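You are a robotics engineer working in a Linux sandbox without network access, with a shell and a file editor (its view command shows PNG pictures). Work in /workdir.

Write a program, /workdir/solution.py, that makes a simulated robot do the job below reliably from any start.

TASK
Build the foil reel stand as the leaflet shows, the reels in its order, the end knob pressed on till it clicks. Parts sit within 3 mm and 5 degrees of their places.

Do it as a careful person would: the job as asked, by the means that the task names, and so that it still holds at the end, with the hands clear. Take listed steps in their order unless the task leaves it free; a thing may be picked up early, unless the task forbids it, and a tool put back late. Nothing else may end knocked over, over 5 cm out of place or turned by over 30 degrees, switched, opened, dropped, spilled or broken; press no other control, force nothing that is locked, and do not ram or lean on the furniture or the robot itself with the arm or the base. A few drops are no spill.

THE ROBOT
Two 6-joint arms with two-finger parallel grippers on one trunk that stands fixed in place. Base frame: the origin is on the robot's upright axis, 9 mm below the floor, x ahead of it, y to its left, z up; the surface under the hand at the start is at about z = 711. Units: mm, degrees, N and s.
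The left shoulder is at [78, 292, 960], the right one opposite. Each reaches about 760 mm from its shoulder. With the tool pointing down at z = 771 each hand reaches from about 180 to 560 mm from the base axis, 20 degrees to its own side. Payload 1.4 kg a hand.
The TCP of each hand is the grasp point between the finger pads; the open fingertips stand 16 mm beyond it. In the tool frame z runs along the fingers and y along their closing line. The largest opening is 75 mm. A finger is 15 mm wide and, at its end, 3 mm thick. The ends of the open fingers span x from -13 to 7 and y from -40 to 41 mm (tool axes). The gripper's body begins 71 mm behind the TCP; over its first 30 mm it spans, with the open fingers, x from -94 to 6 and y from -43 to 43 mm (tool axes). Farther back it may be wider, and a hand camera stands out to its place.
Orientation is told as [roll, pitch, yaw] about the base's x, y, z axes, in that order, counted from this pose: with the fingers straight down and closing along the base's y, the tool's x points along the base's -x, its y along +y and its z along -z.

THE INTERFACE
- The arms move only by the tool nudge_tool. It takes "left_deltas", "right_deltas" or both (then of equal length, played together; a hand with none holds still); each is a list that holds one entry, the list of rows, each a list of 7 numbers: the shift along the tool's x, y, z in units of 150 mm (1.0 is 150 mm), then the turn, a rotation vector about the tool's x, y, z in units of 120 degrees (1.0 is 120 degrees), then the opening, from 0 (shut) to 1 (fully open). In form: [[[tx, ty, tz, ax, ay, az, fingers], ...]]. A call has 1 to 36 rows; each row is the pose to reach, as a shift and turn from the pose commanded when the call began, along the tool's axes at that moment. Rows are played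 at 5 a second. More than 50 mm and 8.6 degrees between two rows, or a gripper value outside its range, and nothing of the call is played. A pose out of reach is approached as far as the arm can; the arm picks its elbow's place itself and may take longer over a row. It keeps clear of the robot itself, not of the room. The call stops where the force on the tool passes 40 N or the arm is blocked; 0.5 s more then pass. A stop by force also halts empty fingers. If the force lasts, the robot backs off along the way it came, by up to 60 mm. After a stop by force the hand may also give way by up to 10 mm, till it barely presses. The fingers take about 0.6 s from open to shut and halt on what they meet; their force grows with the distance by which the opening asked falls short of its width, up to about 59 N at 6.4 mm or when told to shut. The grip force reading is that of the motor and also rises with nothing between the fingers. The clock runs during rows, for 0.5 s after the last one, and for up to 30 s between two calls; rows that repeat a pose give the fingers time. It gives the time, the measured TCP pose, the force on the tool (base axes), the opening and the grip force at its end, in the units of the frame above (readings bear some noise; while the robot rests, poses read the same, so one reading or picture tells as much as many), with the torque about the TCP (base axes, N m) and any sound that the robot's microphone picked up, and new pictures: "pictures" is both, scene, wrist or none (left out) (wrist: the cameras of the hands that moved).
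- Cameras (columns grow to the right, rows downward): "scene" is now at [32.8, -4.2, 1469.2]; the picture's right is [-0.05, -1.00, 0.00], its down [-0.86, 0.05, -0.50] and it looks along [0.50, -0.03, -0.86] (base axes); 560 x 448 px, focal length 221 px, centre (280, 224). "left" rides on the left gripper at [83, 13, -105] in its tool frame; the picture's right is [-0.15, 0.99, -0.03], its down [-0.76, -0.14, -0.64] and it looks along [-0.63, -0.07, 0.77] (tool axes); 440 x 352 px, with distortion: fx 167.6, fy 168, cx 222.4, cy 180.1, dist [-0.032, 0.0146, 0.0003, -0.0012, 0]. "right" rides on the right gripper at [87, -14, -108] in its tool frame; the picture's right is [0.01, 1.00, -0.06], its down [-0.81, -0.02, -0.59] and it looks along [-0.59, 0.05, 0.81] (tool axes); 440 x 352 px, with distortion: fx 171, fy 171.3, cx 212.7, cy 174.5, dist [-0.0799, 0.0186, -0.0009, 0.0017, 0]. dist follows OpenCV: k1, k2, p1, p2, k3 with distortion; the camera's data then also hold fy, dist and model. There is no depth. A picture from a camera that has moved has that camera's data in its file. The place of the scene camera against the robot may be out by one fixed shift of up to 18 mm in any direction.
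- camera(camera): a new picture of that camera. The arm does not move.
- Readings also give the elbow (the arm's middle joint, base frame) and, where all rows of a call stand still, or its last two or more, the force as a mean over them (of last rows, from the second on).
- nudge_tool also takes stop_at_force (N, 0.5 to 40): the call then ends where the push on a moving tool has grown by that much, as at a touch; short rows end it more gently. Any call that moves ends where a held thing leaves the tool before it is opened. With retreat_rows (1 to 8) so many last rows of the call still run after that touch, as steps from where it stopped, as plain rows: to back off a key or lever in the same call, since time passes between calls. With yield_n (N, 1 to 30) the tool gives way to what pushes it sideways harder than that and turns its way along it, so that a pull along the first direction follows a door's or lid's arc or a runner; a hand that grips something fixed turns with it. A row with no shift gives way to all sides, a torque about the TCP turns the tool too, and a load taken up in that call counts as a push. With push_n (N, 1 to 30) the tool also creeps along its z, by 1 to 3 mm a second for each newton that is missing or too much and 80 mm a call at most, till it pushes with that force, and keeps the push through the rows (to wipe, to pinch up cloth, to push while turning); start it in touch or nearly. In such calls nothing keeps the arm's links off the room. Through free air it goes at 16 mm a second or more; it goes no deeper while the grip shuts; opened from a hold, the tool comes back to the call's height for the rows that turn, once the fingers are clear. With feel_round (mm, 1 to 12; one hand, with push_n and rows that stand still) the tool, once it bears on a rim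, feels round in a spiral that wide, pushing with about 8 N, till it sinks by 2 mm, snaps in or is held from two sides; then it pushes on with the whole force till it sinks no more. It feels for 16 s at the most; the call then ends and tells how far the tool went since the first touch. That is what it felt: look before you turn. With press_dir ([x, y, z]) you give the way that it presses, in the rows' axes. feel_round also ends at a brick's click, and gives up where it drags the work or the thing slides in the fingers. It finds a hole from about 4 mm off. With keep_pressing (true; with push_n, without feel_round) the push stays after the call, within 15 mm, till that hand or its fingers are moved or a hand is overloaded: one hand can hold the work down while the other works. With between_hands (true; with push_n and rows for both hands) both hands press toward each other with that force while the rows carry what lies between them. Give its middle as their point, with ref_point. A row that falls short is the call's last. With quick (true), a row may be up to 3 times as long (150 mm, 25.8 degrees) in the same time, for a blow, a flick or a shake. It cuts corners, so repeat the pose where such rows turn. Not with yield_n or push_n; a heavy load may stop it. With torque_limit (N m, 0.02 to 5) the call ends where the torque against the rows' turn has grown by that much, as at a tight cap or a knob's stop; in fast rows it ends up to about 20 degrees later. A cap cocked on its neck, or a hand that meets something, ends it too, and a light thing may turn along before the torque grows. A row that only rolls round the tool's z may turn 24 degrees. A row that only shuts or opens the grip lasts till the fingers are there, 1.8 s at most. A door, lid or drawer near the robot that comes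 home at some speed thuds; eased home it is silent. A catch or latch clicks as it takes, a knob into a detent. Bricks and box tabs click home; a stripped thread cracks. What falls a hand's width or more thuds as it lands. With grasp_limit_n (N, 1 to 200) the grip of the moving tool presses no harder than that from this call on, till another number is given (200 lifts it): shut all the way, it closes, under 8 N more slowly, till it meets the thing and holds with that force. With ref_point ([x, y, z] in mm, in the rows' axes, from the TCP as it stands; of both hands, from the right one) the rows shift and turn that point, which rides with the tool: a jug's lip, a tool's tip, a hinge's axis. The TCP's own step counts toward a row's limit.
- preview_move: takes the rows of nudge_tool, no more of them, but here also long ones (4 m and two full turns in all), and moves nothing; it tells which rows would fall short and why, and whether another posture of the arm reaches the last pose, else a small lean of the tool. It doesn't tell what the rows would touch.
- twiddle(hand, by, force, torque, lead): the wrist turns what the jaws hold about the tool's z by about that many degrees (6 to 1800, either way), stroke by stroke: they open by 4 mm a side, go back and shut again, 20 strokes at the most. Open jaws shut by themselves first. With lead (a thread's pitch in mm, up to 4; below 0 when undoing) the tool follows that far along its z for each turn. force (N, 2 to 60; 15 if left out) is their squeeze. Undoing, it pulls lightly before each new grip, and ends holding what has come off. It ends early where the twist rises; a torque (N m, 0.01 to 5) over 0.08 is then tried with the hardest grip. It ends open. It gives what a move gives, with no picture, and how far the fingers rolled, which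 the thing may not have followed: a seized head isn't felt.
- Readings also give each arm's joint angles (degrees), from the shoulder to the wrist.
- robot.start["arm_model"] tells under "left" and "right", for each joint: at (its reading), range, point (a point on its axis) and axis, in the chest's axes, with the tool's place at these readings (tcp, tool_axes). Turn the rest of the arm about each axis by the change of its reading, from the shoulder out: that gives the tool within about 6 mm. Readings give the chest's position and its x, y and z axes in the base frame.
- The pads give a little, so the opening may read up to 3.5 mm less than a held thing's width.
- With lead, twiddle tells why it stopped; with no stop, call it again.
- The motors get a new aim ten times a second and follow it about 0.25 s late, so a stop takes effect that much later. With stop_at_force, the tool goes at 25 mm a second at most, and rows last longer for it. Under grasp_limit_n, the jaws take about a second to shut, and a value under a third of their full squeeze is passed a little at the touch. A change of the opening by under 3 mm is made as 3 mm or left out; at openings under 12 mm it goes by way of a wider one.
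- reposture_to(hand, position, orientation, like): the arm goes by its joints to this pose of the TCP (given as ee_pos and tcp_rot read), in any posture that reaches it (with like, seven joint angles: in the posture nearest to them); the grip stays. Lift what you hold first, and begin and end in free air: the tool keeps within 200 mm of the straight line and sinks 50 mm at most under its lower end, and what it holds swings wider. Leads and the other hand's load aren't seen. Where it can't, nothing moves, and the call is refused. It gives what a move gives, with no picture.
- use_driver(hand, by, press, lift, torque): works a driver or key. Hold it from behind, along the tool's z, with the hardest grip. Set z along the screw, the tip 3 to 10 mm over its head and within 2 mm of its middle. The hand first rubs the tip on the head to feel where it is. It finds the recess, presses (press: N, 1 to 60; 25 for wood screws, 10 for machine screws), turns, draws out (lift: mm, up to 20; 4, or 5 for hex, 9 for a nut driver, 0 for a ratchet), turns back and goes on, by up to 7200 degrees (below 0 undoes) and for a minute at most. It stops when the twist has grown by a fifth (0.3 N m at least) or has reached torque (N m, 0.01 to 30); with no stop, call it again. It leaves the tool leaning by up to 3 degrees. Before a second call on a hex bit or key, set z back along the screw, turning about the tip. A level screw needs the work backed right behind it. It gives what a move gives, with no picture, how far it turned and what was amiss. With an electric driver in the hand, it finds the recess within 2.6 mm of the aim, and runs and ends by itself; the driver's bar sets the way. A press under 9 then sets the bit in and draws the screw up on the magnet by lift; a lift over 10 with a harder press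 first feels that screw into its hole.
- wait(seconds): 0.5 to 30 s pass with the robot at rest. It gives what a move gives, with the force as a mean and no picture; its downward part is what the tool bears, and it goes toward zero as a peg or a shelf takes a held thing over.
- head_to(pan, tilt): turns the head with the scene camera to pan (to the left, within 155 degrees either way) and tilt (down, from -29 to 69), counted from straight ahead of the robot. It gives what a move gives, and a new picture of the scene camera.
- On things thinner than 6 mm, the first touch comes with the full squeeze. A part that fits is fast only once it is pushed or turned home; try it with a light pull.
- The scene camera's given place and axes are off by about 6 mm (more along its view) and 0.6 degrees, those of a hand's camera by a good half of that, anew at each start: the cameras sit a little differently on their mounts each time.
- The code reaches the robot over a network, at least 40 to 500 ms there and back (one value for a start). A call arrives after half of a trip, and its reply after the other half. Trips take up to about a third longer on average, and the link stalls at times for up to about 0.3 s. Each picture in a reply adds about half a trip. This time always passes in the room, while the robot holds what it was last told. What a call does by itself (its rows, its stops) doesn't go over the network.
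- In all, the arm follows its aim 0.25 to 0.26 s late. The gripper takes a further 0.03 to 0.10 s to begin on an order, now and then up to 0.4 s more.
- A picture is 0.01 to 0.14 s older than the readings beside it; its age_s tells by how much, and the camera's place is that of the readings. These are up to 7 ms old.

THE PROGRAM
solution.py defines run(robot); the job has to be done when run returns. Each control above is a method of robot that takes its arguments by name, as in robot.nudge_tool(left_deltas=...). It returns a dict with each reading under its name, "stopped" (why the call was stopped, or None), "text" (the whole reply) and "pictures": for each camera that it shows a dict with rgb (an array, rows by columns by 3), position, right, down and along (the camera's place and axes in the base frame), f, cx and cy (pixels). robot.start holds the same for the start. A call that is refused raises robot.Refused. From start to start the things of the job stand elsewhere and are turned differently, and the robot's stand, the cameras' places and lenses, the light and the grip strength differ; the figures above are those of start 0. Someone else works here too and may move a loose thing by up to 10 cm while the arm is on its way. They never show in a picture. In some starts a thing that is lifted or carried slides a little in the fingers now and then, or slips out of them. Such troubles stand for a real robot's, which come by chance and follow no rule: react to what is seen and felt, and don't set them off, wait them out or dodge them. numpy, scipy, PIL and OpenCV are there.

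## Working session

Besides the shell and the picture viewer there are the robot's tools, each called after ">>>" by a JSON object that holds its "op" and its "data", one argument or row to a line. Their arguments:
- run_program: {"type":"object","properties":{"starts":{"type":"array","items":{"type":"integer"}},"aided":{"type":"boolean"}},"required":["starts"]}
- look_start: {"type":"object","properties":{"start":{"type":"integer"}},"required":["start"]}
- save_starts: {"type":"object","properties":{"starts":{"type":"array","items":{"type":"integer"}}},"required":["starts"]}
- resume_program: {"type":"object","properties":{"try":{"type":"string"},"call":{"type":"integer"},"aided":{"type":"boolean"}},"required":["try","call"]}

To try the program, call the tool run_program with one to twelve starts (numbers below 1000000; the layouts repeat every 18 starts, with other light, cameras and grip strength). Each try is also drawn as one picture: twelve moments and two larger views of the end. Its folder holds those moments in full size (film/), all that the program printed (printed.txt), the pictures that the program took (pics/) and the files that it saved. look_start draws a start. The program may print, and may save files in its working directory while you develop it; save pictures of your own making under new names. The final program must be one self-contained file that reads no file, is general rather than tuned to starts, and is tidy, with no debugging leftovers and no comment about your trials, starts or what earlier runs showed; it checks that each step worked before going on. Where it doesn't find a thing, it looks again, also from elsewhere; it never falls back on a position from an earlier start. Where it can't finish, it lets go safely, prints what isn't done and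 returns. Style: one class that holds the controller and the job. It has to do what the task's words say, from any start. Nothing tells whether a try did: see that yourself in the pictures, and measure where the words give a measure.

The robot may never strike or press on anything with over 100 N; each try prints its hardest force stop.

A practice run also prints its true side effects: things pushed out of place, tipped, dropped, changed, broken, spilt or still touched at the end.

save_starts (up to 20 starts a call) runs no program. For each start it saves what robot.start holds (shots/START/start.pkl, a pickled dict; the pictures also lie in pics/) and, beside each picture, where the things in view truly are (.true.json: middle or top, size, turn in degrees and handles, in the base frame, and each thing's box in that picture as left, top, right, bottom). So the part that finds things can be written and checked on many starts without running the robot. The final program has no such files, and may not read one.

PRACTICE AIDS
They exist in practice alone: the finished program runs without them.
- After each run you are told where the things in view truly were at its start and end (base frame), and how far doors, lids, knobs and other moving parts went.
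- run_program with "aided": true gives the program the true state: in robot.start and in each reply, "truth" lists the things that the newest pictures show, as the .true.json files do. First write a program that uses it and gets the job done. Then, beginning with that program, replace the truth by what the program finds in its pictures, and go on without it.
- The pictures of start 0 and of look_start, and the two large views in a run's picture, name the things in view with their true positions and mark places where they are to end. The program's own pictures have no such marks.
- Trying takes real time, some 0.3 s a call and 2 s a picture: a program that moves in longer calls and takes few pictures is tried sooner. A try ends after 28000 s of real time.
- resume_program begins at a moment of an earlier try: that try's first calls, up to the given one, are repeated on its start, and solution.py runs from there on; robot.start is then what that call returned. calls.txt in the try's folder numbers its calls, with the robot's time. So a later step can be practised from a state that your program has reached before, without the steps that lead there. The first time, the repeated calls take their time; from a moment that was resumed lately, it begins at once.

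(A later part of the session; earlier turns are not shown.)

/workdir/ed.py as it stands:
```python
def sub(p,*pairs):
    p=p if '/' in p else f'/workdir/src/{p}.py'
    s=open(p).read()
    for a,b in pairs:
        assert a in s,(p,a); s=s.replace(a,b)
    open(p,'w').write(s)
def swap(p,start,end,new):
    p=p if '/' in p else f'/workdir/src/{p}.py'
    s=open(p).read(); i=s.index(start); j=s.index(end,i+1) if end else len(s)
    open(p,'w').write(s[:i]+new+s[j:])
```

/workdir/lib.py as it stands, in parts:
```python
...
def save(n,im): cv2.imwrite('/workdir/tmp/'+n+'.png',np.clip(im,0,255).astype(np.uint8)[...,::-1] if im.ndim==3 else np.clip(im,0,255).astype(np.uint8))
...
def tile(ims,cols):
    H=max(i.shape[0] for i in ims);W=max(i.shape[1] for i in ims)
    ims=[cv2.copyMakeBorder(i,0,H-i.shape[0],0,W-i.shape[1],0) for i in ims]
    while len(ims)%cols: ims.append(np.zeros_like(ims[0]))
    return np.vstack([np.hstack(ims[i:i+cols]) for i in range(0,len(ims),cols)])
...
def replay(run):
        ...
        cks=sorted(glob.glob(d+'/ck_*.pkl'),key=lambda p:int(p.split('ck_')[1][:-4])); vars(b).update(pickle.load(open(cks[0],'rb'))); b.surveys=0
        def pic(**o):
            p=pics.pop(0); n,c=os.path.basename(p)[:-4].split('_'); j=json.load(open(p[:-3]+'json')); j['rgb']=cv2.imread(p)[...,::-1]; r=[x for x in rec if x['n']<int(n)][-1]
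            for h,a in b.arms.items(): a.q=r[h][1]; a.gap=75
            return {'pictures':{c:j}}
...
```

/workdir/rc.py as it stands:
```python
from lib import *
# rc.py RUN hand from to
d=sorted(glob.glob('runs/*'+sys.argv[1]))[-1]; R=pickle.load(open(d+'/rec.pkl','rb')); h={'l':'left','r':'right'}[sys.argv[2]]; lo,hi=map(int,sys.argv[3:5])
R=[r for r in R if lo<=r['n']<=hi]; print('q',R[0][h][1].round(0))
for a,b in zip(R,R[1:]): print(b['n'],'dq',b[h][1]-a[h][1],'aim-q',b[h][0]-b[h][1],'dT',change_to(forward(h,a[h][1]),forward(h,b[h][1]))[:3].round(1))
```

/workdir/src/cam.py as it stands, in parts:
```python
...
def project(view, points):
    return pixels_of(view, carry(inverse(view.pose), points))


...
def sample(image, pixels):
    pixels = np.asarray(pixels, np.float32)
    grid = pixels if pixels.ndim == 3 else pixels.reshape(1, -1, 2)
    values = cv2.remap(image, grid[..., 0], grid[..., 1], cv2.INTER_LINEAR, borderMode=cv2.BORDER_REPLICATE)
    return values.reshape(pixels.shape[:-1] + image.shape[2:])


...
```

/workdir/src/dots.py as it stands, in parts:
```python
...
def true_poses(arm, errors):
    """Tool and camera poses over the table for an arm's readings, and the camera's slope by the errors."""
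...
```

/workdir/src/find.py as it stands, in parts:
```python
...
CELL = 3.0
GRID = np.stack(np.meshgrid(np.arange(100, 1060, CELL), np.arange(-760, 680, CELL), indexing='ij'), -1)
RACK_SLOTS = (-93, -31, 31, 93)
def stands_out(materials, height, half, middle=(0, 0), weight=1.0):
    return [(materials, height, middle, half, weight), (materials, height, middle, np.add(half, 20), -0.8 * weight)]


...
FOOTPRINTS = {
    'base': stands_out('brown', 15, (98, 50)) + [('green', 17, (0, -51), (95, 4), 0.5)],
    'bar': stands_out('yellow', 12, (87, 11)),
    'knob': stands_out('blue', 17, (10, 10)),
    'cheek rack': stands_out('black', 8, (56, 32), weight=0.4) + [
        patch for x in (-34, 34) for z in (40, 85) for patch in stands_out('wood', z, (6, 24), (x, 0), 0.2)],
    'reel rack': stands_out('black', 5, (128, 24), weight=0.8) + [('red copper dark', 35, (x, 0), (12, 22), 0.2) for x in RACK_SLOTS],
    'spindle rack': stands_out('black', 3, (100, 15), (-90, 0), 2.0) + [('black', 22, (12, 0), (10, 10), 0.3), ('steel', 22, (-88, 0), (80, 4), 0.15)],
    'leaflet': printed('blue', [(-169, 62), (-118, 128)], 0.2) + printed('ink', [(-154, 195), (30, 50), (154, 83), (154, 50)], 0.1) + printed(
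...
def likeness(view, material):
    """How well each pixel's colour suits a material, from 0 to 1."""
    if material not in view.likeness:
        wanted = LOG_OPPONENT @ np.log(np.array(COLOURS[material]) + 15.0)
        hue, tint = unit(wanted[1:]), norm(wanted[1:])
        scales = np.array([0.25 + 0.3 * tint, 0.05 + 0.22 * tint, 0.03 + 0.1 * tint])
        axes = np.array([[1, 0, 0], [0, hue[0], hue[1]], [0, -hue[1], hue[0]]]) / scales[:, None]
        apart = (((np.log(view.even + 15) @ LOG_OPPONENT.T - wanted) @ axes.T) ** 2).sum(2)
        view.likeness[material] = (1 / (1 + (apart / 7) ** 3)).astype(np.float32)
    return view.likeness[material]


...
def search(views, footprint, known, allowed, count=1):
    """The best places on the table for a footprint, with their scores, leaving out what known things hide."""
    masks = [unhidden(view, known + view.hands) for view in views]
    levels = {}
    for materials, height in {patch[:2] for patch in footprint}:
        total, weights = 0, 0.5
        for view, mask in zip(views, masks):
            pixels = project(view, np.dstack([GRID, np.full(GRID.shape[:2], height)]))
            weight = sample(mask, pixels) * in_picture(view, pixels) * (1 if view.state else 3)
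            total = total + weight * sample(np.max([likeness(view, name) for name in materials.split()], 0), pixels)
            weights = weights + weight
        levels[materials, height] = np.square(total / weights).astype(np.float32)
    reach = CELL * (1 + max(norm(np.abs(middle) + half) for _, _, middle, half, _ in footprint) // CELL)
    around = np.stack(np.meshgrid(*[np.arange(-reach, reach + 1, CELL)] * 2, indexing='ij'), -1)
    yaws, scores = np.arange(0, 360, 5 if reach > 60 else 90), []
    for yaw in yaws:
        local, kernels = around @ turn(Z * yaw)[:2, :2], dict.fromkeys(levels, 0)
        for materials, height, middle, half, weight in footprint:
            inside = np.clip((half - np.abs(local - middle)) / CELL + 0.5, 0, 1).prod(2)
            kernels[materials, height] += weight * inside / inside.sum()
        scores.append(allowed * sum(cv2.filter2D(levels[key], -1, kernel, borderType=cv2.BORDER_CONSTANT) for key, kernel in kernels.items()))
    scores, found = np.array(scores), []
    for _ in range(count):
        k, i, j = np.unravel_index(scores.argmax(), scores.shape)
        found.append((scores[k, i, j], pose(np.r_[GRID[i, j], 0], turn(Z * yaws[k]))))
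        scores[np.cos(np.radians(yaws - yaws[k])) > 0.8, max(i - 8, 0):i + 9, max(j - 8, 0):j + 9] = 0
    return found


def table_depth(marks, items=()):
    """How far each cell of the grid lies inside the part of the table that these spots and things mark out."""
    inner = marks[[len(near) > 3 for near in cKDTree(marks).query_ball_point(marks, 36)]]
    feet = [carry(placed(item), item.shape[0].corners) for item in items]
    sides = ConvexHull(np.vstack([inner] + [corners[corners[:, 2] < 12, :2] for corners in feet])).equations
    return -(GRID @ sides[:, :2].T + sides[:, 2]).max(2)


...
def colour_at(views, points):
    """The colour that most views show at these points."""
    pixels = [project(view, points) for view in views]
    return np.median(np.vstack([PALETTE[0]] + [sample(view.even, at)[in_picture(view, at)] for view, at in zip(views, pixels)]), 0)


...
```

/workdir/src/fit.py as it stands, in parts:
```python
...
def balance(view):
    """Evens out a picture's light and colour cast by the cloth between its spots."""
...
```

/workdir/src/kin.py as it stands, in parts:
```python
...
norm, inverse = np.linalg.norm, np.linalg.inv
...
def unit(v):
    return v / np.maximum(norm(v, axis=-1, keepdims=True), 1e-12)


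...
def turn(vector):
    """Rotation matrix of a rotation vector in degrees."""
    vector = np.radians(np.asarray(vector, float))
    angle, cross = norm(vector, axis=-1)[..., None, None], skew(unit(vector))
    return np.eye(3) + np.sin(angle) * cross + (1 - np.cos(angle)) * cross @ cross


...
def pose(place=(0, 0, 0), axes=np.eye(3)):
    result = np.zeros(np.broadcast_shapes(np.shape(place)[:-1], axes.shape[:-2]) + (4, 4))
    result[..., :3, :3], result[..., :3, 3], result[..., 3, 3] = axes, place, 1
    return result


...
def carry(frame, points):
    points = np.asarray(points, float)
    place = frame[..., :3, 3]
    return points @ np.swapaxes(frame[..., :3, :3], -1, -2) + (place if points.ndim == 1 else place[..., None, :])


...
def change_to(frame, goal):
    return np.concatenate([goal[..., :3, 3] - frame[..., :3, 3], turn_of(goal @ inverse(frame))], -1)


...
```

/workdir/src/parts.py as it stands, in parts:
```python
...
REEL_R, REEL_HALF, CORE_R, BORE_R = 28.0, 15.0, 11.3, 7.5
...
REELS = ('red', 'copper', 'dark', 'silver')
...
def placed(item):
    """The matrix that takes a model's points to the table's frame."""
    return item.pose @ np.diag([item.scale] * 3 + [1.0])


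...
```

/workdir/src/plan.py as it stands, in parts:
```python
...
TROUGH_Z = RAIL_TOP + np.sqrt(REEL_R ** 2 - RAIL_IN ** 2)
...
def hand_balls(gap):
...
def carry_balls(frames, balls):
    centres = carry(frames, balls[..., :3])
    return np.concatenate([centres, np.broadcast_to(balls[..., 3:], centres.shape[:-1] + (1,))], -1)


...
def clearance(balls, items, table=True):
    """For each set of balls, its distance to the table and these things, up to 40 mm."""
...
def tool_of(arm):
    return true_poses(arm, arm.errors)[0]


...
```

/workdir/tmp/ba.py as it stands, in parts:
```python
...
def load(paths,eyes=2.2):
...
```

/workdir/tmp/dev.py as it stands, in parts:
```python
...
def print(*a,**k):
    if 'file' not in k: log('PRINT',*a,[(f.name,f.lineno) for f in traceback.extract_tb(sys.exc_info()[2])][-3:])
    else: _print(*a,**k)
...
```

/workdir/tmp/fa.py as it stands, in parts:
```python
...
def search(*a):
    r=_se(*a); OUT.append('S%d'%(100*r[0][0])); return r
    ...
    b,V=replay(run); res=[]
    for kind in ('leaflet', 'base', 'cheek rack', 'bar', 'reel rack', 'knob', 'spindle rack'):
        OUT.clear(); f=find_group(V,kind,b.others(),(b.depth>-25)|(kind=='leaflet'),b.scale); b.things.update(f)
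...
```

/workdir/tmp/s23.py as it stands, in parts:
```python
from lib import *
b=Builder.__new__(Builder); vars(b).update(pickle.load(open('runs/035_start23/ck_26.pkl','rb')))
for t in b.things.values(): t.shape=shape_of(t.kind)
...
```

```bash
cd /workdir && cat runs/036_start43/pics/004_scene.json | tr -d ' \n'; echo; cat runs/036_start43/pics/007_left.json | tr -d ' \n'; echo; sed -n 1,170p src/dots.py
```

```text
# The spots of the table cloth serve as landmarks. The table's top is the plane z = 0.
def find_spots(view, reach):
    """Rays to the cloth's spots in a picture, out to this distance from the camera's foot."""
    step = 1.5
    foot = view.pose[:2, 3]
    low, high = np.maximum(foot - reach, (50, -750)), np.minimum(foot + reach, (900, 650))
    rgb, seen, _ = from_above(view, low, high, step)
    grey = np.log(blur(rgb.mean(2), 1.0) + 8)
    dark = blur(grey, 7 / step) - blur(grey, 3.6 / step)
    whole = cv2.erode(seen.astype(np.uint8), np.ones((19, 19)), borderValue=0) > 0
    i, j = np.nonzero((dark == cv2.dilate(dark, np.ones((9, 9)))) & (dark > 0.025) & whole)
    if len(i) == 0:
        return np.zeros((0, 3))
    slope = np.stack([dark[i + 1, j] - dark[i - 1, j], dark[i, j + 1] - dark[i, j - 1]], 1) / 2
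    mixed = (dark[i + 1, j + 1] + dark[i - 1, j - 1] - dark[i + 1, j - 1] - dark[i - 1, j + 1]) / 4
    bend = np.stack([dark[i + 1, j] + dark[i - 1, j] - 2 * dark[i, j] - 1e-7, mixed,
                     mixed, dark[i, j + 1] + dark[i, j - 1] - 2 * dark[i, j] - 1e-7], 1).reshape(-1, 2, 2)
    peaks = np.c_[i, j] - np.clip(np.linalg.solve(bend, slope[..., None])[..., 0], -1, 1)
    angles = np.arange(16) * np.pi / 8
    around = peaks[:, None, ::-1] + 12.5 / step * np.c_[np.cos(angles), np.sin(angles)]
    ring = sample(grey, around) - sample(grey, peaks[:, ::-1])[:, None]
    contrast = np.median(ring, 1)
    colour = sample(blur(rgb, 1.5), around)
    tint = (np.ptp(colour, axis=2) / (colour.mean(2) + 10)).max(1)
    good = (contrast > 0.12) & (contrast < 0.9) & (ring.min(1) > 0.45 * contrast) & (ring.max(1) < 1.6 * contrast) & (tint < 0.3)
    local = carry(inverse(view.pose), np.c_[low + peaks[good] * step, np.zeros(good.sum())])
    distance = norm(local, axis=1)
    coarse = local[:, 2] * distance / view.pose[2, 3] / view.focal[0]
    return (local / local[:, 2:])[coarse < 6.0]


def spot_errors(view, camera, spots, marks):
    """Weighted misfit of marks against spots, with its slopes by the camera's pose and by the marks."""
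    arm = np.c_[marks, np.zeros(len(marks))] - camera[:3, 3]
    local = arm @ camera[:3, :3]
    depth = np.maximum(local[:, 2:], 10.0)
    by_point = (np.eye(3) - (local / depth)[:, :, None] * Z)[:, :2] @ camera[:3, :3].T / depth[..., None]
    by_mark = by_point[..., :2]
    spread = (0.08 / view.focal[0]) ** 2 * np.eye(2) + 0.15 ** 2 * by_mark @ by_mark.transpose(0, 2, 1)
    weight = inverse(np.linalg.cholesky(spread))
    error = weight @ (local / depth - spots)[:, :2, None]
    return error[..., 0], weight @ np.concatenate([-by_point, np.radians(by_point @ skew(arm))], 2), weight @ by_mark


def fit_camera(view, camera, spots, marks, guess, tolerance, rounds=2):
    """The camera pose that lays these spots on their marks, tied loosely to a guess."""
    tie = 1 / np.array([15, 15, 15, 5, 5, 5.0]) ** 2
    for _ in range(rounds):
        error, slope, _ = spot_errors(view, camera, spots, marks)
        trust = 1 / (1 + (error ** 2).sum(1) / tolerance ** 2) / max(1, tolerance / 2) ** 2
        firmness = np.einsum('n,nij,nik->jk', trust, slope, slope) + np.diag(tie)
        pull = np.einsum('n,nij,ni->j', trust, slope, error) - tie * change_to(camera, guess)
        camera = moved(camera, -np.linalg.solve(firmness, pull))
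    return camera, firmness


def match_spots(view, marks, search):
    """The best match of a view's spots with the marks that lies within search mm, or None."""
    if len(view.spots) < 8:
        return None
    tree, guess = cKDTree(marks), view.pose
    hits = on_level(guess, view.spots)[:, :2]
    company = (norm(hits[:, None] - hits, axis=2) < 60) @ (tree.query(hits)[0] < 16).astype(float)
    merit = company - norm(hits - guess[:2, 3], axis=1) / 25
    best = None
    for _ in range(4):
        seed = np.argmax(merit)
        apart = norm(hits - hits[seed], axis=1)
        merit[apart < 45] -= 100
        for mark in tree.query_ball_point(hits[seed], search):
            camera = moved(guess, np.r_[marks[mark] - hits[seed], np.zeros(4)])
            for radius, gate, tolerance in ((35, 9, 16), (60, 8, 12), (95, 7, 8), (150, 6, 5), (240, 5, 3), (900, 4, 2), (900, 3, 2)):
                gap, nearest = tree.query(on_level(camera, view.spots)[:, :2])
                use = (gap < gate) & (apart < radius)
                camera, firmness = fit_camera(view, camera, view.spots[use], marks[nearest[use]], guess, tolerance)
            misfit = norm(spot_errors(view, camera, view.spots, marks[nearest])[0], axis=1)
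            good = misfit < 4
            score = np.exp(-misfit ** 2 / 12).sum() - 0.2 * ((gap < 12) & ~good).sum()
            if best is None or score > best.score:
                best = SimpleNamespace(score=score, pose=camera, firmness=firmness, share=good.sum() / max(1, (gap < 12).sum()),
                                       spots=np.nonzero(misfit < 6)[0], marks=nearest[misfit < 6])
        if best is not None and best.share > 0.75 and best.score > 14:
            break
    return best


# How an arm truly stands differs from its readings. The errors, six numbers each: joint offsets,
# sag for each N m, the arm's mount, the camera's mount, and what is left near the present posture.
ERROR_MEAN = np.r_[np.zeros(6), 0.04, 0.04, 0.04, 0.5, 0.65, 0.5, 0, 0, 0, 0, -0.6, 0, np.zeros(12)]
ERROR_SPREAD = np.r_[1.5, 0.5, 0.7, 2.2, 2.2, 2.5, 0.01, 0.02, 0.05, 0.12, 0.2, 0.01,
                     1.5, 1.5, 1.5, 0.25, 0.6, 0.25, 2.2, 2.2, 2.2, 0.22, 0.22, 0.22, 0.06, 0.05, 0.05, 0.1, 0.1, 0.1]
VIEW_SPREAD = np.array([0.25, 0.25, 0.25, 0.05, 0.05, 0.05])


def joint_load(hand, q):
    """The torque (N m) that an arm's own weight puts on each joint."""
    points, axes, tool = chain(hand, q)
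    masses = ((1, points[..., 1:3, :].mean(-2), 1.5), (2, points[..., 2:4, :].mean(-2), 1.0), (3, points[..., 4, :], 0.45),
              (5, points[..., 5, :] + tool[..., :3, 2] * 60, 0.9))
    return -sum(0.00981 * mass * np.cross(axes, at[..., None, :] - points)[..., 2] * (np.arange(6) <= last) for last, at, mass in masses)


def stretch(q):
    """How far the elbow is into the nearly straight range, in which the readings tell the reach poorly."""
    return np.maximum(0, 65 - q[..., 2])


def bend(arm, q, errors):
    """How far the true joint angles lie from the readings q."""
    return errors[:6] + errors[6:12] * joint_load(arm.hand, q) + errors[24:]


def mount(hand, errors):
    """Takes poses from the frame of an arm's readings to that of the table."""
    shoulder = pose((60, 300 * SIDE[hand], SHOULDER_Z))
    return moved(shoulder, errors[12:18]) @ inverse(shoulder)


def true_poses(arm, errors):
    """Tool and camera poses over the table for an arm's readings, and the camera's slope by the errors."""
    q, foot = arm.q + bend(arm, arm.q, errors), mount(arm.hand, errors)
    tool = foot @ forward(arm.hand, q)
    camera = tool @ moved(arm.eye, errors[18:24])
    by_joint = lever(camera[:3, 3] - tool[:3, 3]) @ jacobian(arm.hand, q)
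    slope = np.hstack([by_joint, by_joint * joint_load(arm.hand, arm.q),
                       lever(camera[:3, 3] - carry(foot, chain(arm.hand, q)[0][0])), np.kron(np.eye(2), tool[:3, :3]), by_joint])
    return tool, camera, slope


def survey_fit(scene, views, marks, table):
    """Fits the marks, the cameras' poses and both arms' errors to a scene view and some hand views."""
    views = [scene] + views
    first = {'left': 0, 'right': 30}
    errors = np.tile(ERROR_MEAN, 2)
    errors[[14, 44]] = -table
    expected, spread = errors.copy(), np.diag(np.tile(ERROR_SPREAD, 2) ** 2)
    spread[np.ix_([14, 44], [14, 44])] += 20.0 ** 2
    given = moved(scene.given, np.r_[0, 0, -table, 0, 0, 0])
    count = 60 + 6 * len(views)
    for _ in range(6):
        firmness, pull = np.eye(count + marks.size) * 1e-6, np.zeros(count + marks.size)
        firmness[:60, :60] = inverse(spread)
        pull[:60] = firmness[:60, :60] @ (errors - expected)
        for k, view in enumerate(views):
            own = 60 + 6 * k + np.arange(6)
            error, by_pose, by_mark = spot_errors(view, view.pose, view.spots[view.match.spots], marks[view.match.marks])
            trust, slope = 1 / (1 + (error ** 2).sum(1) / 4), np.concatenate([by_pose, by_mark], 2)
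            index = np.c_[np.tile(own, (len(error), 1)), count + 2 * view.match.marks[:, None] + [0, 1]]
            np.add.at(firmness, (index[:, :, None], index[:, None]), np.einsum('n,nij,nik->njk', trust, slope, slope))
            np.add.at(pull, index, np.einsum('n,nij,ni->nj', trust, slope, error))
            if view is scene:
                index, slope, error = own, np.eye(6), change_to(given, view.pose)
                weight = np.diag(1 / np.array([12, 12, 20, 0.5, 0.5, 0.5]) ** 2)
            else:
                arm = first[view.state.hand] + np.arange(30)
                _, camera, by_error = true_poses(view.state, errors[arm])
                index, slope, error = np.r_[own, arm[:24]], np.c_[np.eye(6), -by_error[:, :24]], change_to(camera, view.pose)
                local = by_error[:, 24:] * ERROR_SPREAD[24:]
                weight = inverse(local @ local.T + np.diag(VIEW_SPREAD ** 2))
            firmness[np.ix_(index, index)] += slope.T @ weight @ slope
            pull[index] += slope.T @ weight @ error
        step = -np.linalg.solve(firmness, pull)
        errors, marks = errors + step[:60], marks + step[count:].reshape(-1, 2)
        for k, view in enumerate(views):
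            view.pose = moved(view.pose, step[60 + 6 * k:66 + 6 * k])
    doubt = inverse(firmness[:count, :count])
    return marks, {hand: (errors[k:k + 30], doubt[k:k + 30, k:k + 30]) for hand, k in first.items()}

cat: runs/036_start43/pics/004_scene.json: No such file or directory
cat: runs/036_start43/pics/007_left.json: No such file or directory
```

```bash
cd /workdir && cat runs/036_start43/pics/00[3-5]_scene.json | tr -d ' \n'; echo;  cat > tmp/t.py <<'E'
from lib import *
for r in ('start43','start39','start38'):
    b,V=replay(r); d=sorted(glob.glob('runs/*'+r))[-1]; c=pickle.load(open(d+'/ck_26.pkl','rb'))
    print(len(V),b.marks.shape,c['marks'].shape,change_to(V[0].pose,c['scene'].pose),[(len(v.match.spots),round(v.match.share,1)) for v in V[1:]])
    print([round(norm(change_to(true_poses(v.state,c['arms'][v.state.hand].errors)[1],v.pose)),1) for v in V[1:]])
E
./py tmp/t.py | sed 's/np.float64//g'
```

```text
{"position":[32.5,0.1,1468.8],"right":[0.0018,-1.0,0.0],"down":[-0.8666,-0.0016,-0.4989],"along":[0.4989,0.0009,-0.8666],"f":225.1,"cx":280.0,"cy":224.0,"age_s":0.047}
3 (285, 2) (285, 2) [ 18.2   -3.07 -35.35  -0.07   0.02   1.81] [(120, (0.9)), (1, (1.0))]
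[(20.9), (16.8)]
3 (369, 2) (369, 2) [ 1.95  9.85 -4.29 -0.01  0.02  0.04] [(129, (1.0)), (2, (1.0))]
[(8.0), (12.6)]
5 (302, 2) (302, 2) [ 1.    1.59 -4.84 -0.03  0.01 -0.34] [(130, (1.0)), (116, (0.9)), (98, (0.7)), (71, (0.9))]
[(3.4), (2.5), (4.3), (3.7)]
```

```bash
cd /workdir && head -9 runs/036_start43/calls.txt | cut -c1-100; ls runs/036_start43/pics/*.png | head -8 | xargs -n1 basename | tr '\n' ' '
```

```text
1 3.6 s nudge_tool
2 4.6 s reposture_to
3 5.5 s reposture_to
4 6.8 s head_to
5 12.2 s nudge_tool
6 12.4 s camera
7 12.8 s camera
8 18.1 s nudge_tool
9 18.3 s camera
000_left.png 000_right.png 000_scene.png 005_scene.png 008_left.png 009_right.png 012_left.png 013_right.png 
```

```bash
cd /workdir && cat > tmp/e.py <<'E'
from ed import *
sub('./lib.py',("        def pic(**o):\n","        ns=[int(l.split()[0]) for l in open(d+'/calls.txt') if 'camera' in l or 'head_to' in l]\n        def pic(**o):\n            k=ns.pop(0)\n"),("x['n']<int(n)","x['n']<k"))
E
./py tmp/e.py; rm runs/*/sv.pkl; time ./par tmp/fa.py runs/035_* runs/036_*
```

```text
19 S76 l96 / S47 b92 / S41 c93 c90 / S39 b94 / S46 |m0.7 r76 c76 d58 s87 / S67 k83 / S56 s45 csrd 0.72
23 S73 l91 / S41 b93 / S41 c95 c96 / S43 b96 / S40 |m1.0 r83 c84 d73 s81 / S68 k82 / S61 s88 csrd 0.55
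27 S87 l94 / S63 b95 / S39 c93 c80 / S40 b97 / S42 |m0.8 r83 c80 d72 s76 / S68 k86 / S78 s79 csrd 0.68
38 S82 l95 / S40 b95 / S41 c97 c83 / S48 b95 / S45 |m0.9 r84 c80 d73 s77 / S71 k79 / S57 s78 rscd 0.52
41 S67 l92 / S39 b90 / S38 c94 c86 / S40 b93 / S51 |m0.9 r78 c84 d62 s77 / S71 k80 / S59 s79 csrd 1.15
43 S85 l91 / S50 b95 / S43 c93 c90 / S44 b92 / S46 |m0.7 r76 c68 d60 s76 / S67 k84 / S71 s77 csrd 0.62
47 S85 l91 / S61 b93 / S42 c86 c96 / S44 b97 / NO:S28 |m0.0 c1 s27 d17 r16 / S69 k84 / S73 s75 rscd 0.72
50 S83 l82 / S56 b96 / S40 c97 c89 / S44 b98 / S36 |m0.7 r84 c79 d73 s80 / S71 k92 / S73 s70 rcds 0.00
52 S85 l81 / S54 b97 / S42 c94 c83 / S43 b95 / S50 |m0.7 r84 c79 d75 s86 / S71 k86 / S63 s66 csrd 0.69
22 S87 l85 / S42 b96 / S39 c91 c89 / S44 b92 / S44 |m0.7 r86 c74 d70 s76 / S68 k88 / S59 s60 csrd 0.73
26 S80 l89 / S51 b96 / S43 c96 c93 / S41 b97 / S47 |m1.0 r90 c86 d71 s89 / S71 k85 / S78 s67 csrd 0.71
31 S82 l93 / S44 b94 / S43 c94 c86 / S46 b96 / S40 |m0.8 r85 c87 d68 s79 / S70 k84 / S77 s76 rscd 0.68
39 S88 l90 / S51 b97 / S43 c90 c98 / S40 b96 / S40 |m0.7 r87 c66 d79 s81 / S56 k88 / S77 s77 rscd 0.69
42 S65 l92 / S63 b97 / S43 c97 c91 / S37 b92 / S50 |m0.9 r86 c92 d72 s80 / S72 k86 / S78 s76 rscd 0.67
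46 S80 l93 / S47 b97 / S44 c93 c84 / S42 b97 / S40 |m0.8 r78 c79 d65 s77 / S59 k77 / S91 s81 csrd 0.71
48 S76 l83 / S49 b94 / S43 c92 c89 / S33 b91 / NO:S41 |m0.0 s3 d2 c1 r1 / S70 k81 / S79 s81 rscd 0.74
51 S56 l95 / S46 b96 / S35 c95 c90 / S42 b90 / S37 |m0.8 r84 c88 d68 s86 / S59 k82 / S45 s71 csrd 0.66
53 S84 l93 / S58 b94 / S40 c95 c89 / S43 b98 / S42 |m0.5 r82 c85 d68 s80 / S66 k88 / S62 s77 csrd 0.76
real	3m40.967s
user	7m13.323s
sys	0m2.104s
```

```bash
cd /workdir && cat > tmp/t.py <<'E'
from lib import *
ims=[]
for r in ('start47','start48'):
    b,V=replay(r); d=sorted(glob.glob('runs/*'+r))[-1]; c=pickle.load(open(d+'/ck_%d.pkl'%(74 if '47' in r else 76),'rb')); T=c['things']; R=T['reel rack'].pose
    known=[t for k,t in T.items() if k.split()[0] in('leaflet','base','cheek','bar','trunk')]
    for s,f in search(V,FOOTPRINTS['reel rack'],known,table_depth(b.marks,known)>-25,6): print(round(s,2),change_to(pose(),inverse(R)@f)[[0,1,5]])
    print('depth',sample(table_depth(b.marks,known),(R[1::-1,3]-GRID[0,0,::-1])/CELL))
    v=V[0]; p=project(v,R[:3,3]).astype(int); ims.append(cv2.resize(v.even[p[1]-50:p[1]+50,p[0]-70:p[0]+70],None,fx=4,fy=4,interpolation=cv2.INTER_CUBIC))
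    print([colour_at(V,carry(R, list(product([x], (-15, 0, 15), (45, 55))))).round() for x in RACK_SLOTS])
save('a',tile(ims,2))
E
./py tmp/t.py | sed 's/np.float64//g'
```

```text
0.29 [ 187.62 -251.95   46.27]
0.29 [ 187.62 -251.95 -133.73]
0.28 [ 187.87 -162.46  -23.73]
0.28 [ 187.87 -162.46  156.27]
0.27 [ 187.04 -279.61   51.27]
0.27 [ 187.04 -279.61 -128.73]
depth 75.26719618932907
[array([169.,  37.,  33.]), array([191.,  87.,   7.]), array([69., 52., 36.]), array([88., 89., 86.])]
0.41 [-291.72  185.36  130.16]
0.41 [-291.72  185.36  -49.84]
0.41 [-291.72  185.36  -89.84]
0.41 [-291.72  185.36   90.16]
0.39 [-304.68  155.61  110.16]
0.39 [-304.68  155.61  -69.84]
depth 101.99578262920028
[array([120., 120., 119.]), array([61., 30., 24.]), array([142.,  48.,  19.]), array([128.,  14.,  45.])]
```

View /workdir/tmp/a.png

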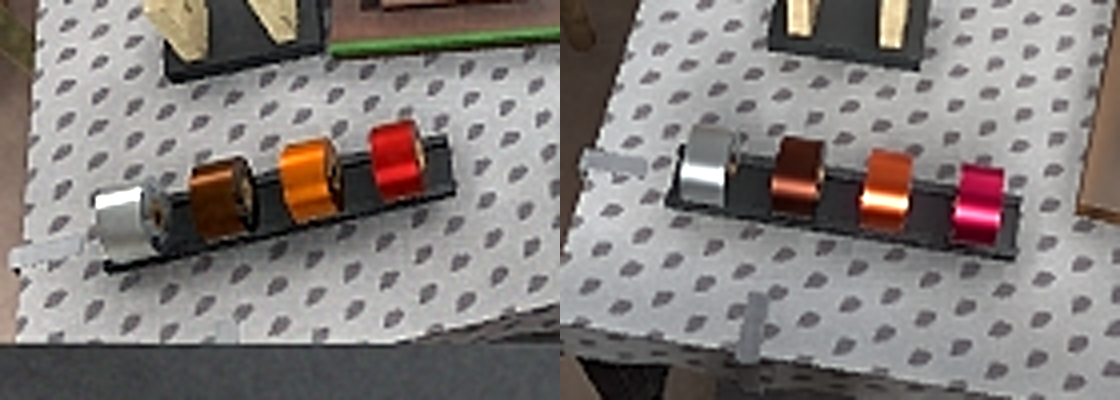

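```bash
cd /workdir && cat > tmp/e.py <<'E'
from ed import *
sub('find',("weight=0.8) + [('red copper dark', 35, (x, 0), (12, 22), 0.2) for x in RACK_SLOTS],",
"weight=0.8) + [\n        patch for x in RACK_SLOTS for patch in stands_out('red copper dark', 42, (11, 20), (x, 0), 0.35)],"),
("[0.25 + 0.3 * tint, 0.05 + 0.22 * tint, 0.03 + 0.1 * tint]","[0.25 + 0.3 * tint, 0.05 + 0.22 * tint, 0.03 + 0.15 * tint]"),
("    yaws, scores = np.arange(0, 360, 5 if reach > 60 else 90), []\n","    lopsided = np.sum([patch[2] for patch in footprint], 0).any()\n    yaws, scores = np.arange(0, 360 if lopsided else 180, 5 if reach > 60 else 90), []\n"))
E
./py tmp/e.py; time ./par tmp/fa.py runs/035_* runs/036_*
```

```text
19 S78 l96 / S48 b92 / S41 c93 c90 / S39 b94 / S57 |m0.7 r76 c76 d58 s87 / S67 k83 / S56 s45 csrd 0.72
23 S75 l91 / S43 b93 / S41 c95 c96 / S43 b96 / S47 |m1.0 r84 c83 d73 s81 / S68 k82 / S61 s88 csrd 0.55
27 S89 l94 / S67 b95 / S39 c93 c80 / S40 b97 / S49 |m0.9 r83 c80 d72 s76 / S68 k86 / S78 s79 csrd 0.68
38 S84 l95 / S41 b95 / S41 c97 c83 / S48 b95 / S52 |m0.9 r84 c80 d73 s77 / S72 k79 / S58 s78 rscd 0.52
41 S71 l92 / S41 b90 / S38 c94 c86 / S40 b93 / S57 |m0.9 r78 c84 d62 s77 / S71 k80 / S60 s79 csrd 1.15
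43 S86 l91 / S54 b95 / S43 c93 c90 / S44 b92 / S57 |m0.7 r76 c68 d60 s76 / S68 k84 / S71 s77 csrd 0.62
47 S85 l91 / S65 b93 / S42 c86 c96 / S44 b97 / S30 |m0.3 r88 c73 d74 s76 / S69 k84 / S73 s75 rscd 0.72
50 S85 l82 / S59 b96 / S40 c97 c89 / S44 b98 / S46 |m0.7 r83 c79 d74 s79 / S71 k92 / S73 s70 rcds 0.00
52 S86 l81 / S58 b97 / S42 c94 c83 / S43 b95 / S56 |m0.7 r83 c79 d75 s85 / S71 k86 / S63 s66 csrd 0.69
22 S88 l85 / S44 b96 / S39 c91 c89 / S43 b93 / S46 |m0.8 r85 c74 d69 s77 / S68 k88 / S59 s61 csrd 0.73
26 S81 l89 / S58 b96 / S43 c96 c93 / S41 b97 / S55 |m1.0 r91 c86 d71 s89 / S71 k85 / S78 s67 csrd 0.71
31 S83 l93 / S49 b94 / S43 c94 c86 / S46 b96 / S47 |m0.9 r85 c87 d68 s79 / S70 k84 / S77 s76 rscd 0.68
39 S90 l90 / S55 b97 / S43 c90 c98 / S40 b96 / S54 |m0.4 r87 c67 d78 s81 / S63 k88 / S78 s77 rscd 0.69
42 S66 l92 / S67 b97 / S43 c97 c91 / S37 b92 / S58 |m1.0 r85 c93 d71 s80 / S72 k86 / S78 s76 rscd 0.67
46 S81 l93 / S51 b97 / S44 c93 c84 / S42 b97 / S50 |m0.8 r78 c78 d64 s78 / S61 k77 / S91 s81 csrd 0.71
48 S78 l83 / S52 b94 / S43 c93 c90 / S33 b91 / S43 |m0.8 r78 c83 d63 s78 / S70 k82 / S79 s80 rscd 0.74
51 S57 l95 / S50 b96 / S35 c95 c90 / S42 b90 / S47 |m0.8 r85 c89 d68 s86 / S62 k82 / S46 s71 csrd 0.66
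53 S85 l93 / S61 b94 / S40 c95 c89 / S43 b98 / S56 |m0.5 r82 c85 d68 s80 / S66 k88 / S62 s77 csrd 0.76
real	3m7.538s
user	6m7.646s
sys	0m1.143s
```

```bash
cd /workdir && ./lg 47 400 | sed -n '/CK 140/,/PRINT/p' | cut -c1-110; ./py tr.py 036_start47 140 204 reel
```

```text
 == CK 140 dark t 300.6
 142 fit dark 0.94/150 [0.3 -0.3 -0.5 0 0 -0.2]
 144 settle [-1 -0.7 -0.7 -0.2 0.2 -0.1] 1 ->0.9
 145 fingers left 0 55.5 14.5 [0.7 0 0 ]
 148 fit dark 0.96/172 [-1.4 0 -0.6 0 -1.2 0 ]
 148 fit base 0.86/244 0.87/243 [0 0.4 0.2 0 0 -0.1]
 150 settle [-1.3 -0.6 0.1 0.1 0.3 -0.6] 1 ->0.9
 153 settle [1.1 -1.1 0.2 0 -0.5 -0.2] 1 ->0.6
 155 fingers left 70.5 70.5 0.1 [0.7 -0.5 0 ]
 157 fit base 0.94/227 [1 0.1 0.3 0 0 0.1]
 157 fit dark 0.63/99 0.65/98 0.23/79 0.20/101 [-3.1 0.1 -1.2 0 -0.2 0 ]
 157 offset dark [-3.1 0.1 -1.2 0 -0.2 0 ]
 == CK 157 copper t 328.6
 159 fit copper 0.55/155 0.55/154 [0.2 -0.8 -0.2 0 0 -0.2]
 161 settle [1.8 0.3 0.4 0.1 -0.3 0.3] 1 ->0.8
 162 fingers left 0 55.5 14.7 [1 -0.1 0.1]
 165 fit copper 0.59/179 0.56/178 0.58/179 0.16/173 0.22/172 [-1.1 0 -0.9 0 -1.1 0 ]
 165 fit base 0.91/179 [-0.5 0 0 0 0 0 ]
 167 settle [0.3 2 0.7 0.1 0.1 -0.1] 1 ->0.5
 169 slide [-2.4 -1.4 -1.2 -0.4 0.2 0.4]
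 170 settle [2.2 -1.8 0.2 0 -0.4 -0.4] 1 ->0.8
 172 fingers left 70.5 70.5 0.0 [-0.1 0.1 0 ]
 174 fit base 0.96/269 [0.1 0.1 0 0 0 0 ]
 174 fit copper 0.17/159 0.47/147 0.18/168 0.18/174 None
 176 fit base 0.93/318 [0.2 -0.8 -0.3 0.1 0 0.1]
 176 fit copper 0.31/248 0.59/253 0.23/252 0.22/259 [-4.7 0.1 -1.6 0 -0.7 -1.2]
 176 offset copper [-4.7 0.1 -1.6 0 -0.7 -1.2]
 == CK 176 silver t 360.5
 178 fit silver 0.86/101 0.86/101 [0 0.5 0 0 0 0.6]
 179 settle [-0.2 0.3 -0.3 0.1 0 -0.2] 0 ->0.6
 180 fingers left 0 55.5 12.4 [0.6 -0.1 -0.2]
 184 fit silver 0.80/145 0.80/145 0.80/145 0.81/145 0.14/147 [-0.4 0.2 0 0 -0.6 0 ]
 184 fit base 0.96/210 [-0.4 0.6 0.1 0 0 -0.1]
 187 settle [0.9 1.9 0.6 0.2 0 0.2] 2 ->0.8
 188 slide [0.3 2.3 5.4 0.5 0 0.1]
 189 slide [0.6 2.3 5.9 0.4 -0.1 0.1]
 195 settle [-2.3 -0.2 -6.9 -0.1 0.4 -0.1] 6 ->4.4
 196 slide [1 2.8 9.9 0.5 -0.3 -0.1]
 197 fingers left 67.2 67.2 0.1 [-2.2 1.2 -6.6]
 199 fit base 0.77/327 0.78/326 [0.4 0.4 0 0 0 0 ]
 199 fit silver 0.27/62 0.48/61 0.37/64 0.31/72 None
 201 fit base 0.74/286 0.75/280 [-0.3 -0.9 0.2 0 0 0 ]
 201 fit silver 0.44/106 0.53/109 0.55/107 0.46/110 None
 204 fit base 0.60/255 0.61/257 [2 0 0 0 0 0.1]
 204 fit silver 0.36/145 0.32/133 0.39/151 0.30/162 None
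 PRINT Trouble: the silver is not where it was [('set_part', 1824), ('set_reel', 1612), ('add_to_stand', 1570)
140 l None | red 0.0,0.0,-1.5 t90 | silver 1.2,-0.8,-1.0 t90
142 l None | red 0.0,0.0,-1.5 t90 | silver 1.2,-0.8,-1.0 t90
148 l dark | red 0.0,-0.4,-1.7 t90 | silver 1.2,-1.2,-1.1 t90
157 l None | red 0.0,0.0,-1.5 t90 | silver 0.2,-1.3,-1.4 t90
159 l None | red 0.0,0.0,-1.5 t90 | silver 0.2,-1.3,-1.4 t90
165 l copper | red 0.5,0.0,-1.6 t90 | silver 0.7,-1.3,-1.5 t90
174 l None | red 0.0,-0.1,-1.5 t90 | copper -33,-0.1,-1.1 t90 | dark 33,0.4,-0.7 t90 | silver 0.4,-0.5,-1.2 t90
176 l None | red 0.0,-0.1,-1.5 t90 | copper -33,-0.1,-1.1 t90 | dark 33,0.4,-0.7 t90 | silver 0.4,-0.5,-1.2 t90
178 l None | red 0.0,-0.1,-1.5 t90 | copper -33,-0.1,-1.1 t90 | dark 33,0.4,-0.7 t90 | silver -0.1,-0.3,-1.2 t90
184 l silver | red 0.5,-0.7,-1.6 t90 | copper -33,-0.7,-1.2 t90 | dark 34,-0.1,-0.8 t90 | silver 0.1,-0.6,-1.5 t90
199 l None | red 4.5,0.4,-1.5 t87 | copper -35,0.6,-1.1 t90 | dark 28,0.2,-0.7 t90 | silver 11,-2.3,-36 t135
201 l None | red 4.5,0.4,-1.5 t87 | copper -35,0.6,-1.1 t90 | dark 28,0.2,-0.7 t90 | silver 11,-2.3,-36 t135
204 r None | red 4.5,0.4,-1.5 t87 | copper -35,0.6,-1.1 t90 | dark 28,0.2,-0.7 t90 | silver 11,-2.3,-36 t135
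```

```bash
cd /workdir && ./lg 50 2000 | sed -n '/CK 213/,/PRINT/p' | cut -c1-110 | grep -v "fit base" | head -40; for s in 38 39 42 43 46 48 51 52 53; do echo $s $(./lg $s 2000 | grep gauge | sed 's/gauge //' | tr '\n' ' '); done; cat tmp/gr.py
```

```text
 == CK 213 spindle t 438.5
 216 gauge [-2.2 -0.5 1.7 -1 ]
 222 settle [1.1 1.1 -0.1 0.1 -0.1 -0.3] 2 ->0.4
 223 fingers left 0 54.1 15.1 [0 0 -0.1]
 231 settle [-0.4 -2.2 0 0 0 0 ] 8 ->3.5
 232 fingers left 69.1 69.0 0.0 [0.1 0.1 0 ]
 240 settle [0.4 -1.1 -0.1 0.1 0.1 -0.2] 3 ->1.2
 241 fingers right 0 54.1 16.8 [-0.1 0.1 0 ]
 242 settle [0.3 1.7 0 0 0 0 ] 1 ->0.5
 243 fingers right 69.1 69.0 0.0 [0.1 0.1 0.1]
 246 gauge [-1.5 -0.7 -0.5 -2.9]
 249 settle [-0.7 0.3 0.4 0.2 -0.1 0 ] 0 ->1.1
 250 fingers right 0 54.5 15.6 [-0.2 0.2 0.2]
 258 settle [-0.5 -2.9 0 0 0 0 ] 8 ->3.9
 259 fingers right 69.5 69.3 0.0 [0.2 -0.3 0 ]
 266 settle [1 -0.1 0.9 0.1 0 -0.5] 2 ->0.9
 267 fingers left 0 54.1 9.5 [0.1 0.1 0 ]
 268 settle [-0.3 -1.4 0 0 0 0 ] 1 ->0.6
 269 fingers left 69.1 69.0 0.1 [0 0.1 0.1]
 273 gauge [-0.2 -0.7 -0.5 -2.9]
 277 settle [0.3 -1.5 0.4 -0.1 0 -0.4] 1 ->1.2
 278 fingers right 0 54.5 15.5 [0.3 0.1 -0.1]
 286 settle [-0.5 -2.9 0 0 0 0 ] 8 ->5.5
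 287 fingers right 69.1 69.3 0.1 [-0.1 0.3 0 ]
 290 gauge [-0.2 -0.7 -0.5 -2.9]
 295 settle [-0.8 -1.1 -0.7 0.1 0.3 -0.3] 2 ->1.0
 296 fingers right 0 54.1 14.9 [0.3 0.1 0.1]
 304 settle [-0.5 -2.9 0 0 0 0 ] 8 ->6.4
 305 fingers right 69.1 69.3 0.1 [0.3 -0.4 0 ]
 308 gauge [-0.2 -0.7 -0.5 -2.9]
 316 settle [-1.1 -2 -0.4 -0.1 0.2 -0.5] 5 ->1.1
 317 fingers right 0 54.1 14.9 [0.4 0.2 0.1]
 325 settle [-0.5 -2.9 0 0 0 0 ] 8 ->6.1
 326 fingers right 69.1 69.3 0.0 [0 0.3 -0.2]
 329 gauge [-0.2 -0.7 -0.5 -2.9]
 332 settle [0.3 0.3 0.9 0.2 0.2 -0.4] 0 ->1.1
 333 fingers right 0 54.5 15.9 [0.7 0.2 -0.4]
 341 settle [-0.5 -2.9 0 0 0 0 ] 8 ->5.2
 342 fingers right 69.5 69.3 0.1 [0.2 -0.3 0 ]
 PRINT Trouble: the reels do not stay in their places [('persist', 1815), ('space_reels', 1729)]
38 175 [-0.7 0.2 1.9 0 ] 186 [-0.7 0.2 0 -2.2] 204 [-0.7 0 0 1 ] 301 [-2.9 -4.6 -6.1 -8.3] 357 [-0.5 0 -0.2 -2.2] 370 [-0.2 0.2 -0.2 1.2]
39 149 [-3.4 -2.9 3.7 1.2] 187 [0.7 0 0.5 1.5] 277 [-2.2 -4.2 -5.6 -8.1] 325 [1 1.5 1.7 -0.7] 343 [1.2 0.2 0.5 -2 ] 369 [0.2 0.2 0.5 -2 ]
42 175 [-3.8 -1.2 0.7 -1.7] 209 [1 -0.5 0.7 -1.7] 228 [0.7 -0.7 0.7 -1.9] 248 [0.7 -0.7 0.5 -1.9] 350 [-3.8 -4.5 -6 -7.4] 416 [1.2 0.5 -1.2 -3.3] 462 [0.7 0.5 -0.2 -2.6] 480 [1 0.7 -0.2 1.7]
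43 151 [-3.1 -1 3.6 1.7] 185 [-0.2 0 0 -1.4] 270 [-2.2 -3.6 -4.8 -7 ] 332 [-1.2 -0.5 0.7 -1.2]
46 186 [-2.1 -0.9 -1.6 1.2] 231 [-1.6 -0.9 -0.2 0.7] 252 [-1.2 -0.9 0 0.9]
48 200 [-0.5 1 2.2 -0.2] 215 [-0.5 0.7 0.2 -2 ] 232 [-0.5 0.7 0.2 -2 ] 250 [-0.5 0.7 0.2 -2.2] 268 [-0.5 0.7 0 -2.2] 454 [-0.2 -1.7 -3 -5.4] 482 [0.2 0.5 3.9 1.2] 507 [0.2 0.2 0.2 -2 ] 525 [0.2 0.2 0 -2.2] 543 [0.2 0.5 -0.7 2 ]
51 160 [-1.7 -0.7 -1 0.7] 171 [-0.2 -0.7 -0.7 0.7] 252 [0.5 -1 -2.4 -4.8] 286 [0.7 -0.7 3.1 0.5] 298 [0.5 -1 -0.2 0.7]
52 144 [2.2 1.2 1.7 -0.5] 181 [1.2 0.2 1.5 -0.5] 268 [-2.2 -3.7 -5 -7.4] 316 [-2 -0.5 0 0.2] 334 [-1.7 -0.2 0.2 0.5]
53 176 [-3.1 -2.1 1.9 1.7] 223 [-2.4 0.2 0 -2.4] 245 [-0.2 0.2 -0.2 -0.2] 351 [-3.6 -5 -6.2 -8.8] 411 [2.6 2.1 1.2 -1 ] 451 [0.2 0 0.2 -0.7]
from lib import *
for d in sys.argv[1:]:
    d=glob.glob('runs/*'+d)[-1]; TR=pickle.load(open(d+'/truth.pkl','rb'))
    for n in sorted(TR):
        if not os.path.exists(f'{d}/v{n}.pkl'): continue
        v,T=pickle.load(open(f'{d}/v{n}.pkl','rb')); F=T['base'].pose; s=T['base'].scale; U={t['name'].split()[0]:np.array(t['centre']) for t in TR[n]}
        if not all(k in U for k in (*REELS,'reel')): continue
        tr=sorted(((U[k]-U['reel'])@F[:3,:3]).tolist() for k in REELS); tr=np.array(tr)
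        if abs(tr[:,1]).max()>4 or tr[:,2].max()>45: continue
        v.rgb=v.rgb.astype(np.float32); balance(v); e=carry(inverse(F),v.pose[:3,3]); o=[]
        for k in range(4):
            x=s*(30*k-45); g=gauge_reel(v,F@pose((x,0,s*(TROUGH_Z+.7))),s,[T['cheek 1'],T['cheek 2'],T['bar']]); o.append('  -  ' if g is None else '%5.1f'%(x+g-tr[k,0]))
        print(n,'eye %4d %4d %4d'%tuple(e),*o,'|',*['%.0f'%x for x in tr[:,0]-s*np.array([-48,-16,16,48])])
```

```bash
cd /workdir && cat > tmp/t.py <<'E'
from lib import *
for r,h,ns in (('036_start50','right',(250,258,278,286,241,242)),('036_start50','left',(223,231,267,268)),('036_start48','right',(220,228))):
    d='runs/'+r; rec={x['n']:x for x in pickle.load(open(d+'/rec.pkl','rb'))}; vs=sorted(int(p.split('/v')[1][:-4]) for p in glob.glob(d+'/v*.pkl'))
    for n in ns:
        for m in vs[::-1]:
            if m<n:
                v,T=pickle.load(open(f'{d}/v{m}.pkl','rb'))
                if v.state.hand==h: break
        a=v.state; a.q=rec[n][h][1]; t=inverse(T['base'].pose)@tool_of(a); s=T['base'].scale
        print(r,h,n,t[:3,3]/s,'z',t[:3,2],'x',t[:3,0],'clear',clearance(carry_balls(tool_of(a),hand_balls(56*s))[None],[T['cheek 1'],T['cheek 2']]),clearance(carry_balls(tool_of(a),hand_balls(56*s))[None],[T['base']]))
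E
./py tmp/t.py; ./py rc.py 036_start50 r 278 286
```

```text
036_start50 right 250 [43.59  1.33 63.23] z [-0.17  0.   -0.98] x [ 0.98  0.   -0.17] clear [2.27] [15.42]
036_start50 right 258 [44.94  0.68 63.45] z [-0.17 -0.   -0.99] x [ 0.99 -0.   -0.17] clear [1.07] [15.63]
036_start50 right 278 [43.23 -0.19 63.62] z [-0.17  0.   -0.99] x [ 0.99  0.   -0.17] clear [2.92] [15.69]
036_start50 right 286 [43.95  0.17 63.74] z [-0.16  0.01 -0.99] x [ 0.99  0.   -0.16] clear [2.42] [15.76]
036_start50 right 241 [18.94  0.33 63.62] z [-0.34  0.   -0.94] x [ 0.94 -0.   -0.34] clear [10.08] [15.53]
036_start50 right 242 [17.39  0.24 63.96] z [-0.34 -0.   -0.94] x [ 0.94 -0.   -0.34] clear [11.05] [15.8]
036_start50 left 223 [-49.16  -1.71  63.19] z [ 0.17  0.2  -0.96] x [-0.98  0.03 -0.17] clear [1.6] [9.75]
036_start50 left 231 [-48.38  -1.87  63.3 ] z [ 0.18  0.2  -0.96] x [-0.98  0.03 -0.18] clear [2.13] [9.87]
036_start50 left 267 [-47.49  -2.02  62.71] z [ 0.18  0.21 -0.96] x [-0.98  0.04 -0.17] clear [3.2] [9.11]
036_start50 left 268 [-46.28  -2.07  62.44] z [ 0.18  0.21 -0.96] x [-0.98  0.03 -0.18] clear [4.1] [8.88]
036_start48 right 220 [44.79  1.08 64.17] z [-0.17  0.01 -0.99] x [ 0.99 -0.   -0.17] clear [2.16] [16.61]
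036_start48 right 228 [45.39  1.04 63.76] z [-0.17  0.01 -0.99] x [ 0.99 -0.   -0.17] clear [1.62] [16.26]
q [ 31.  46.  91.  35.  82. -50.]
279 dq [-0.02 -0.01 -0.01  0.07  0.15 -0.12] aim-q [-0.41 -0.29 -0.11  0.3   1.53 -0.  ] dT [ 0.2 -0.6  0.1]
280 dq [ 0.01  0.   -0.01 -0.   -0.04  0.  ] aim-q [-0.43 -0.3  -0.11  0.32  0.51 -0.  ] dT [0.  0.2 0. ]
281 dq [-0.   -0.01  0.02  0.01  0.04  0.  ] aim-q [-0.43 -0.29 -0.14  0.33  1.51 -0.  ] dT [-0.1 -0.2 -0. ]
282 dq [ 0.03  0.02 -0.02  0.01  0.05  0.01] aim-q [-0.45 -0.32 -0.1   0.29  0.43 -0.01] dT [-0.   0.1 -0.1]
283 dq [-0.01 -0.    0.01 -0.02  0.02 -0.  ] aim-q [-0.42 -0.3  -0.13  0.32  0.47  0.  ] dT [ 0.1 -0.1  0. ]
284 dq [ 0.   -0.01  0.    0.01  0.    0.  ] aim-q [-0.43 -0.29 -0.12  0.3   0.46 -0.  ] dT [0.  0.  0.1]
285 dq [ 0.01 -0.    0.01  0.01 -0.    0.  ] aim-q [-0.43 -0.3  -0.13  0.31  0.46 -0.  ] dT [-0.1  0.  -0. ]
286 dq [-0.02  0.   -0.   -0.    0.   -0.01] aim-q [-0.41 -0.3  -0.12  0.3   0.47  0.01] dT [ 0.1 -0.1  0. ]
```

```bash
cd /workdir && cat > tmp/gv.py <<'E'
from lib import *
ims=[]
for a in sys.argv[1:]:
    r,n=a.split(':'); d=sorted(glob.glob('runs/*start'+r))[-1]; v,T=pickle.load(open(f'{d}/v{n}.pkl','rb')); F=placed(T['base']); v.rgb=v.rgb.astype(np.float32); balance(v)
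    xs=np.arange(-72,72,.3); c=Z*(TROUGH_Z+.5); e=carry(inverse(F),v.pose[:3,3])-c; out=unit(e*[0,1,1])@turn(np.outer(np.arange(-80,81,1),X))
    im=np.ascontiguousarray(np.clip(255*(sample(v.even,project(v,carry(F,c+xs[None,:,None]*X+REEL_R*out[:,None])))/230)**.6,0,255).astype(np.uint8))
    U={t['name'].split()[0]:np.array(t['centre']) for t in pickle.load(open(d+'/truth.pkl','rb'))[int(n)]}
    for i,k in enumerate(REELS):
        x=((U[k]-U['reel'])@T['base'].pose[:3,:3])[0]/T['base'].scale
        for s in(-15,15): j=int((x+s+72)/.3); im[:12,j]=(0,255,255)
    cv2.putText(im,a+' %d %d %d'%tuple(e),(3,155),0,.45,(0,255,0),1); ims.append(im)
save('a',tile(ims,3))
E
./py tmp/gv.py 50:290 50:216 48:232 38:186 39:369 42:228 53:223 43:332 51:298
```

```text
(no output)
```

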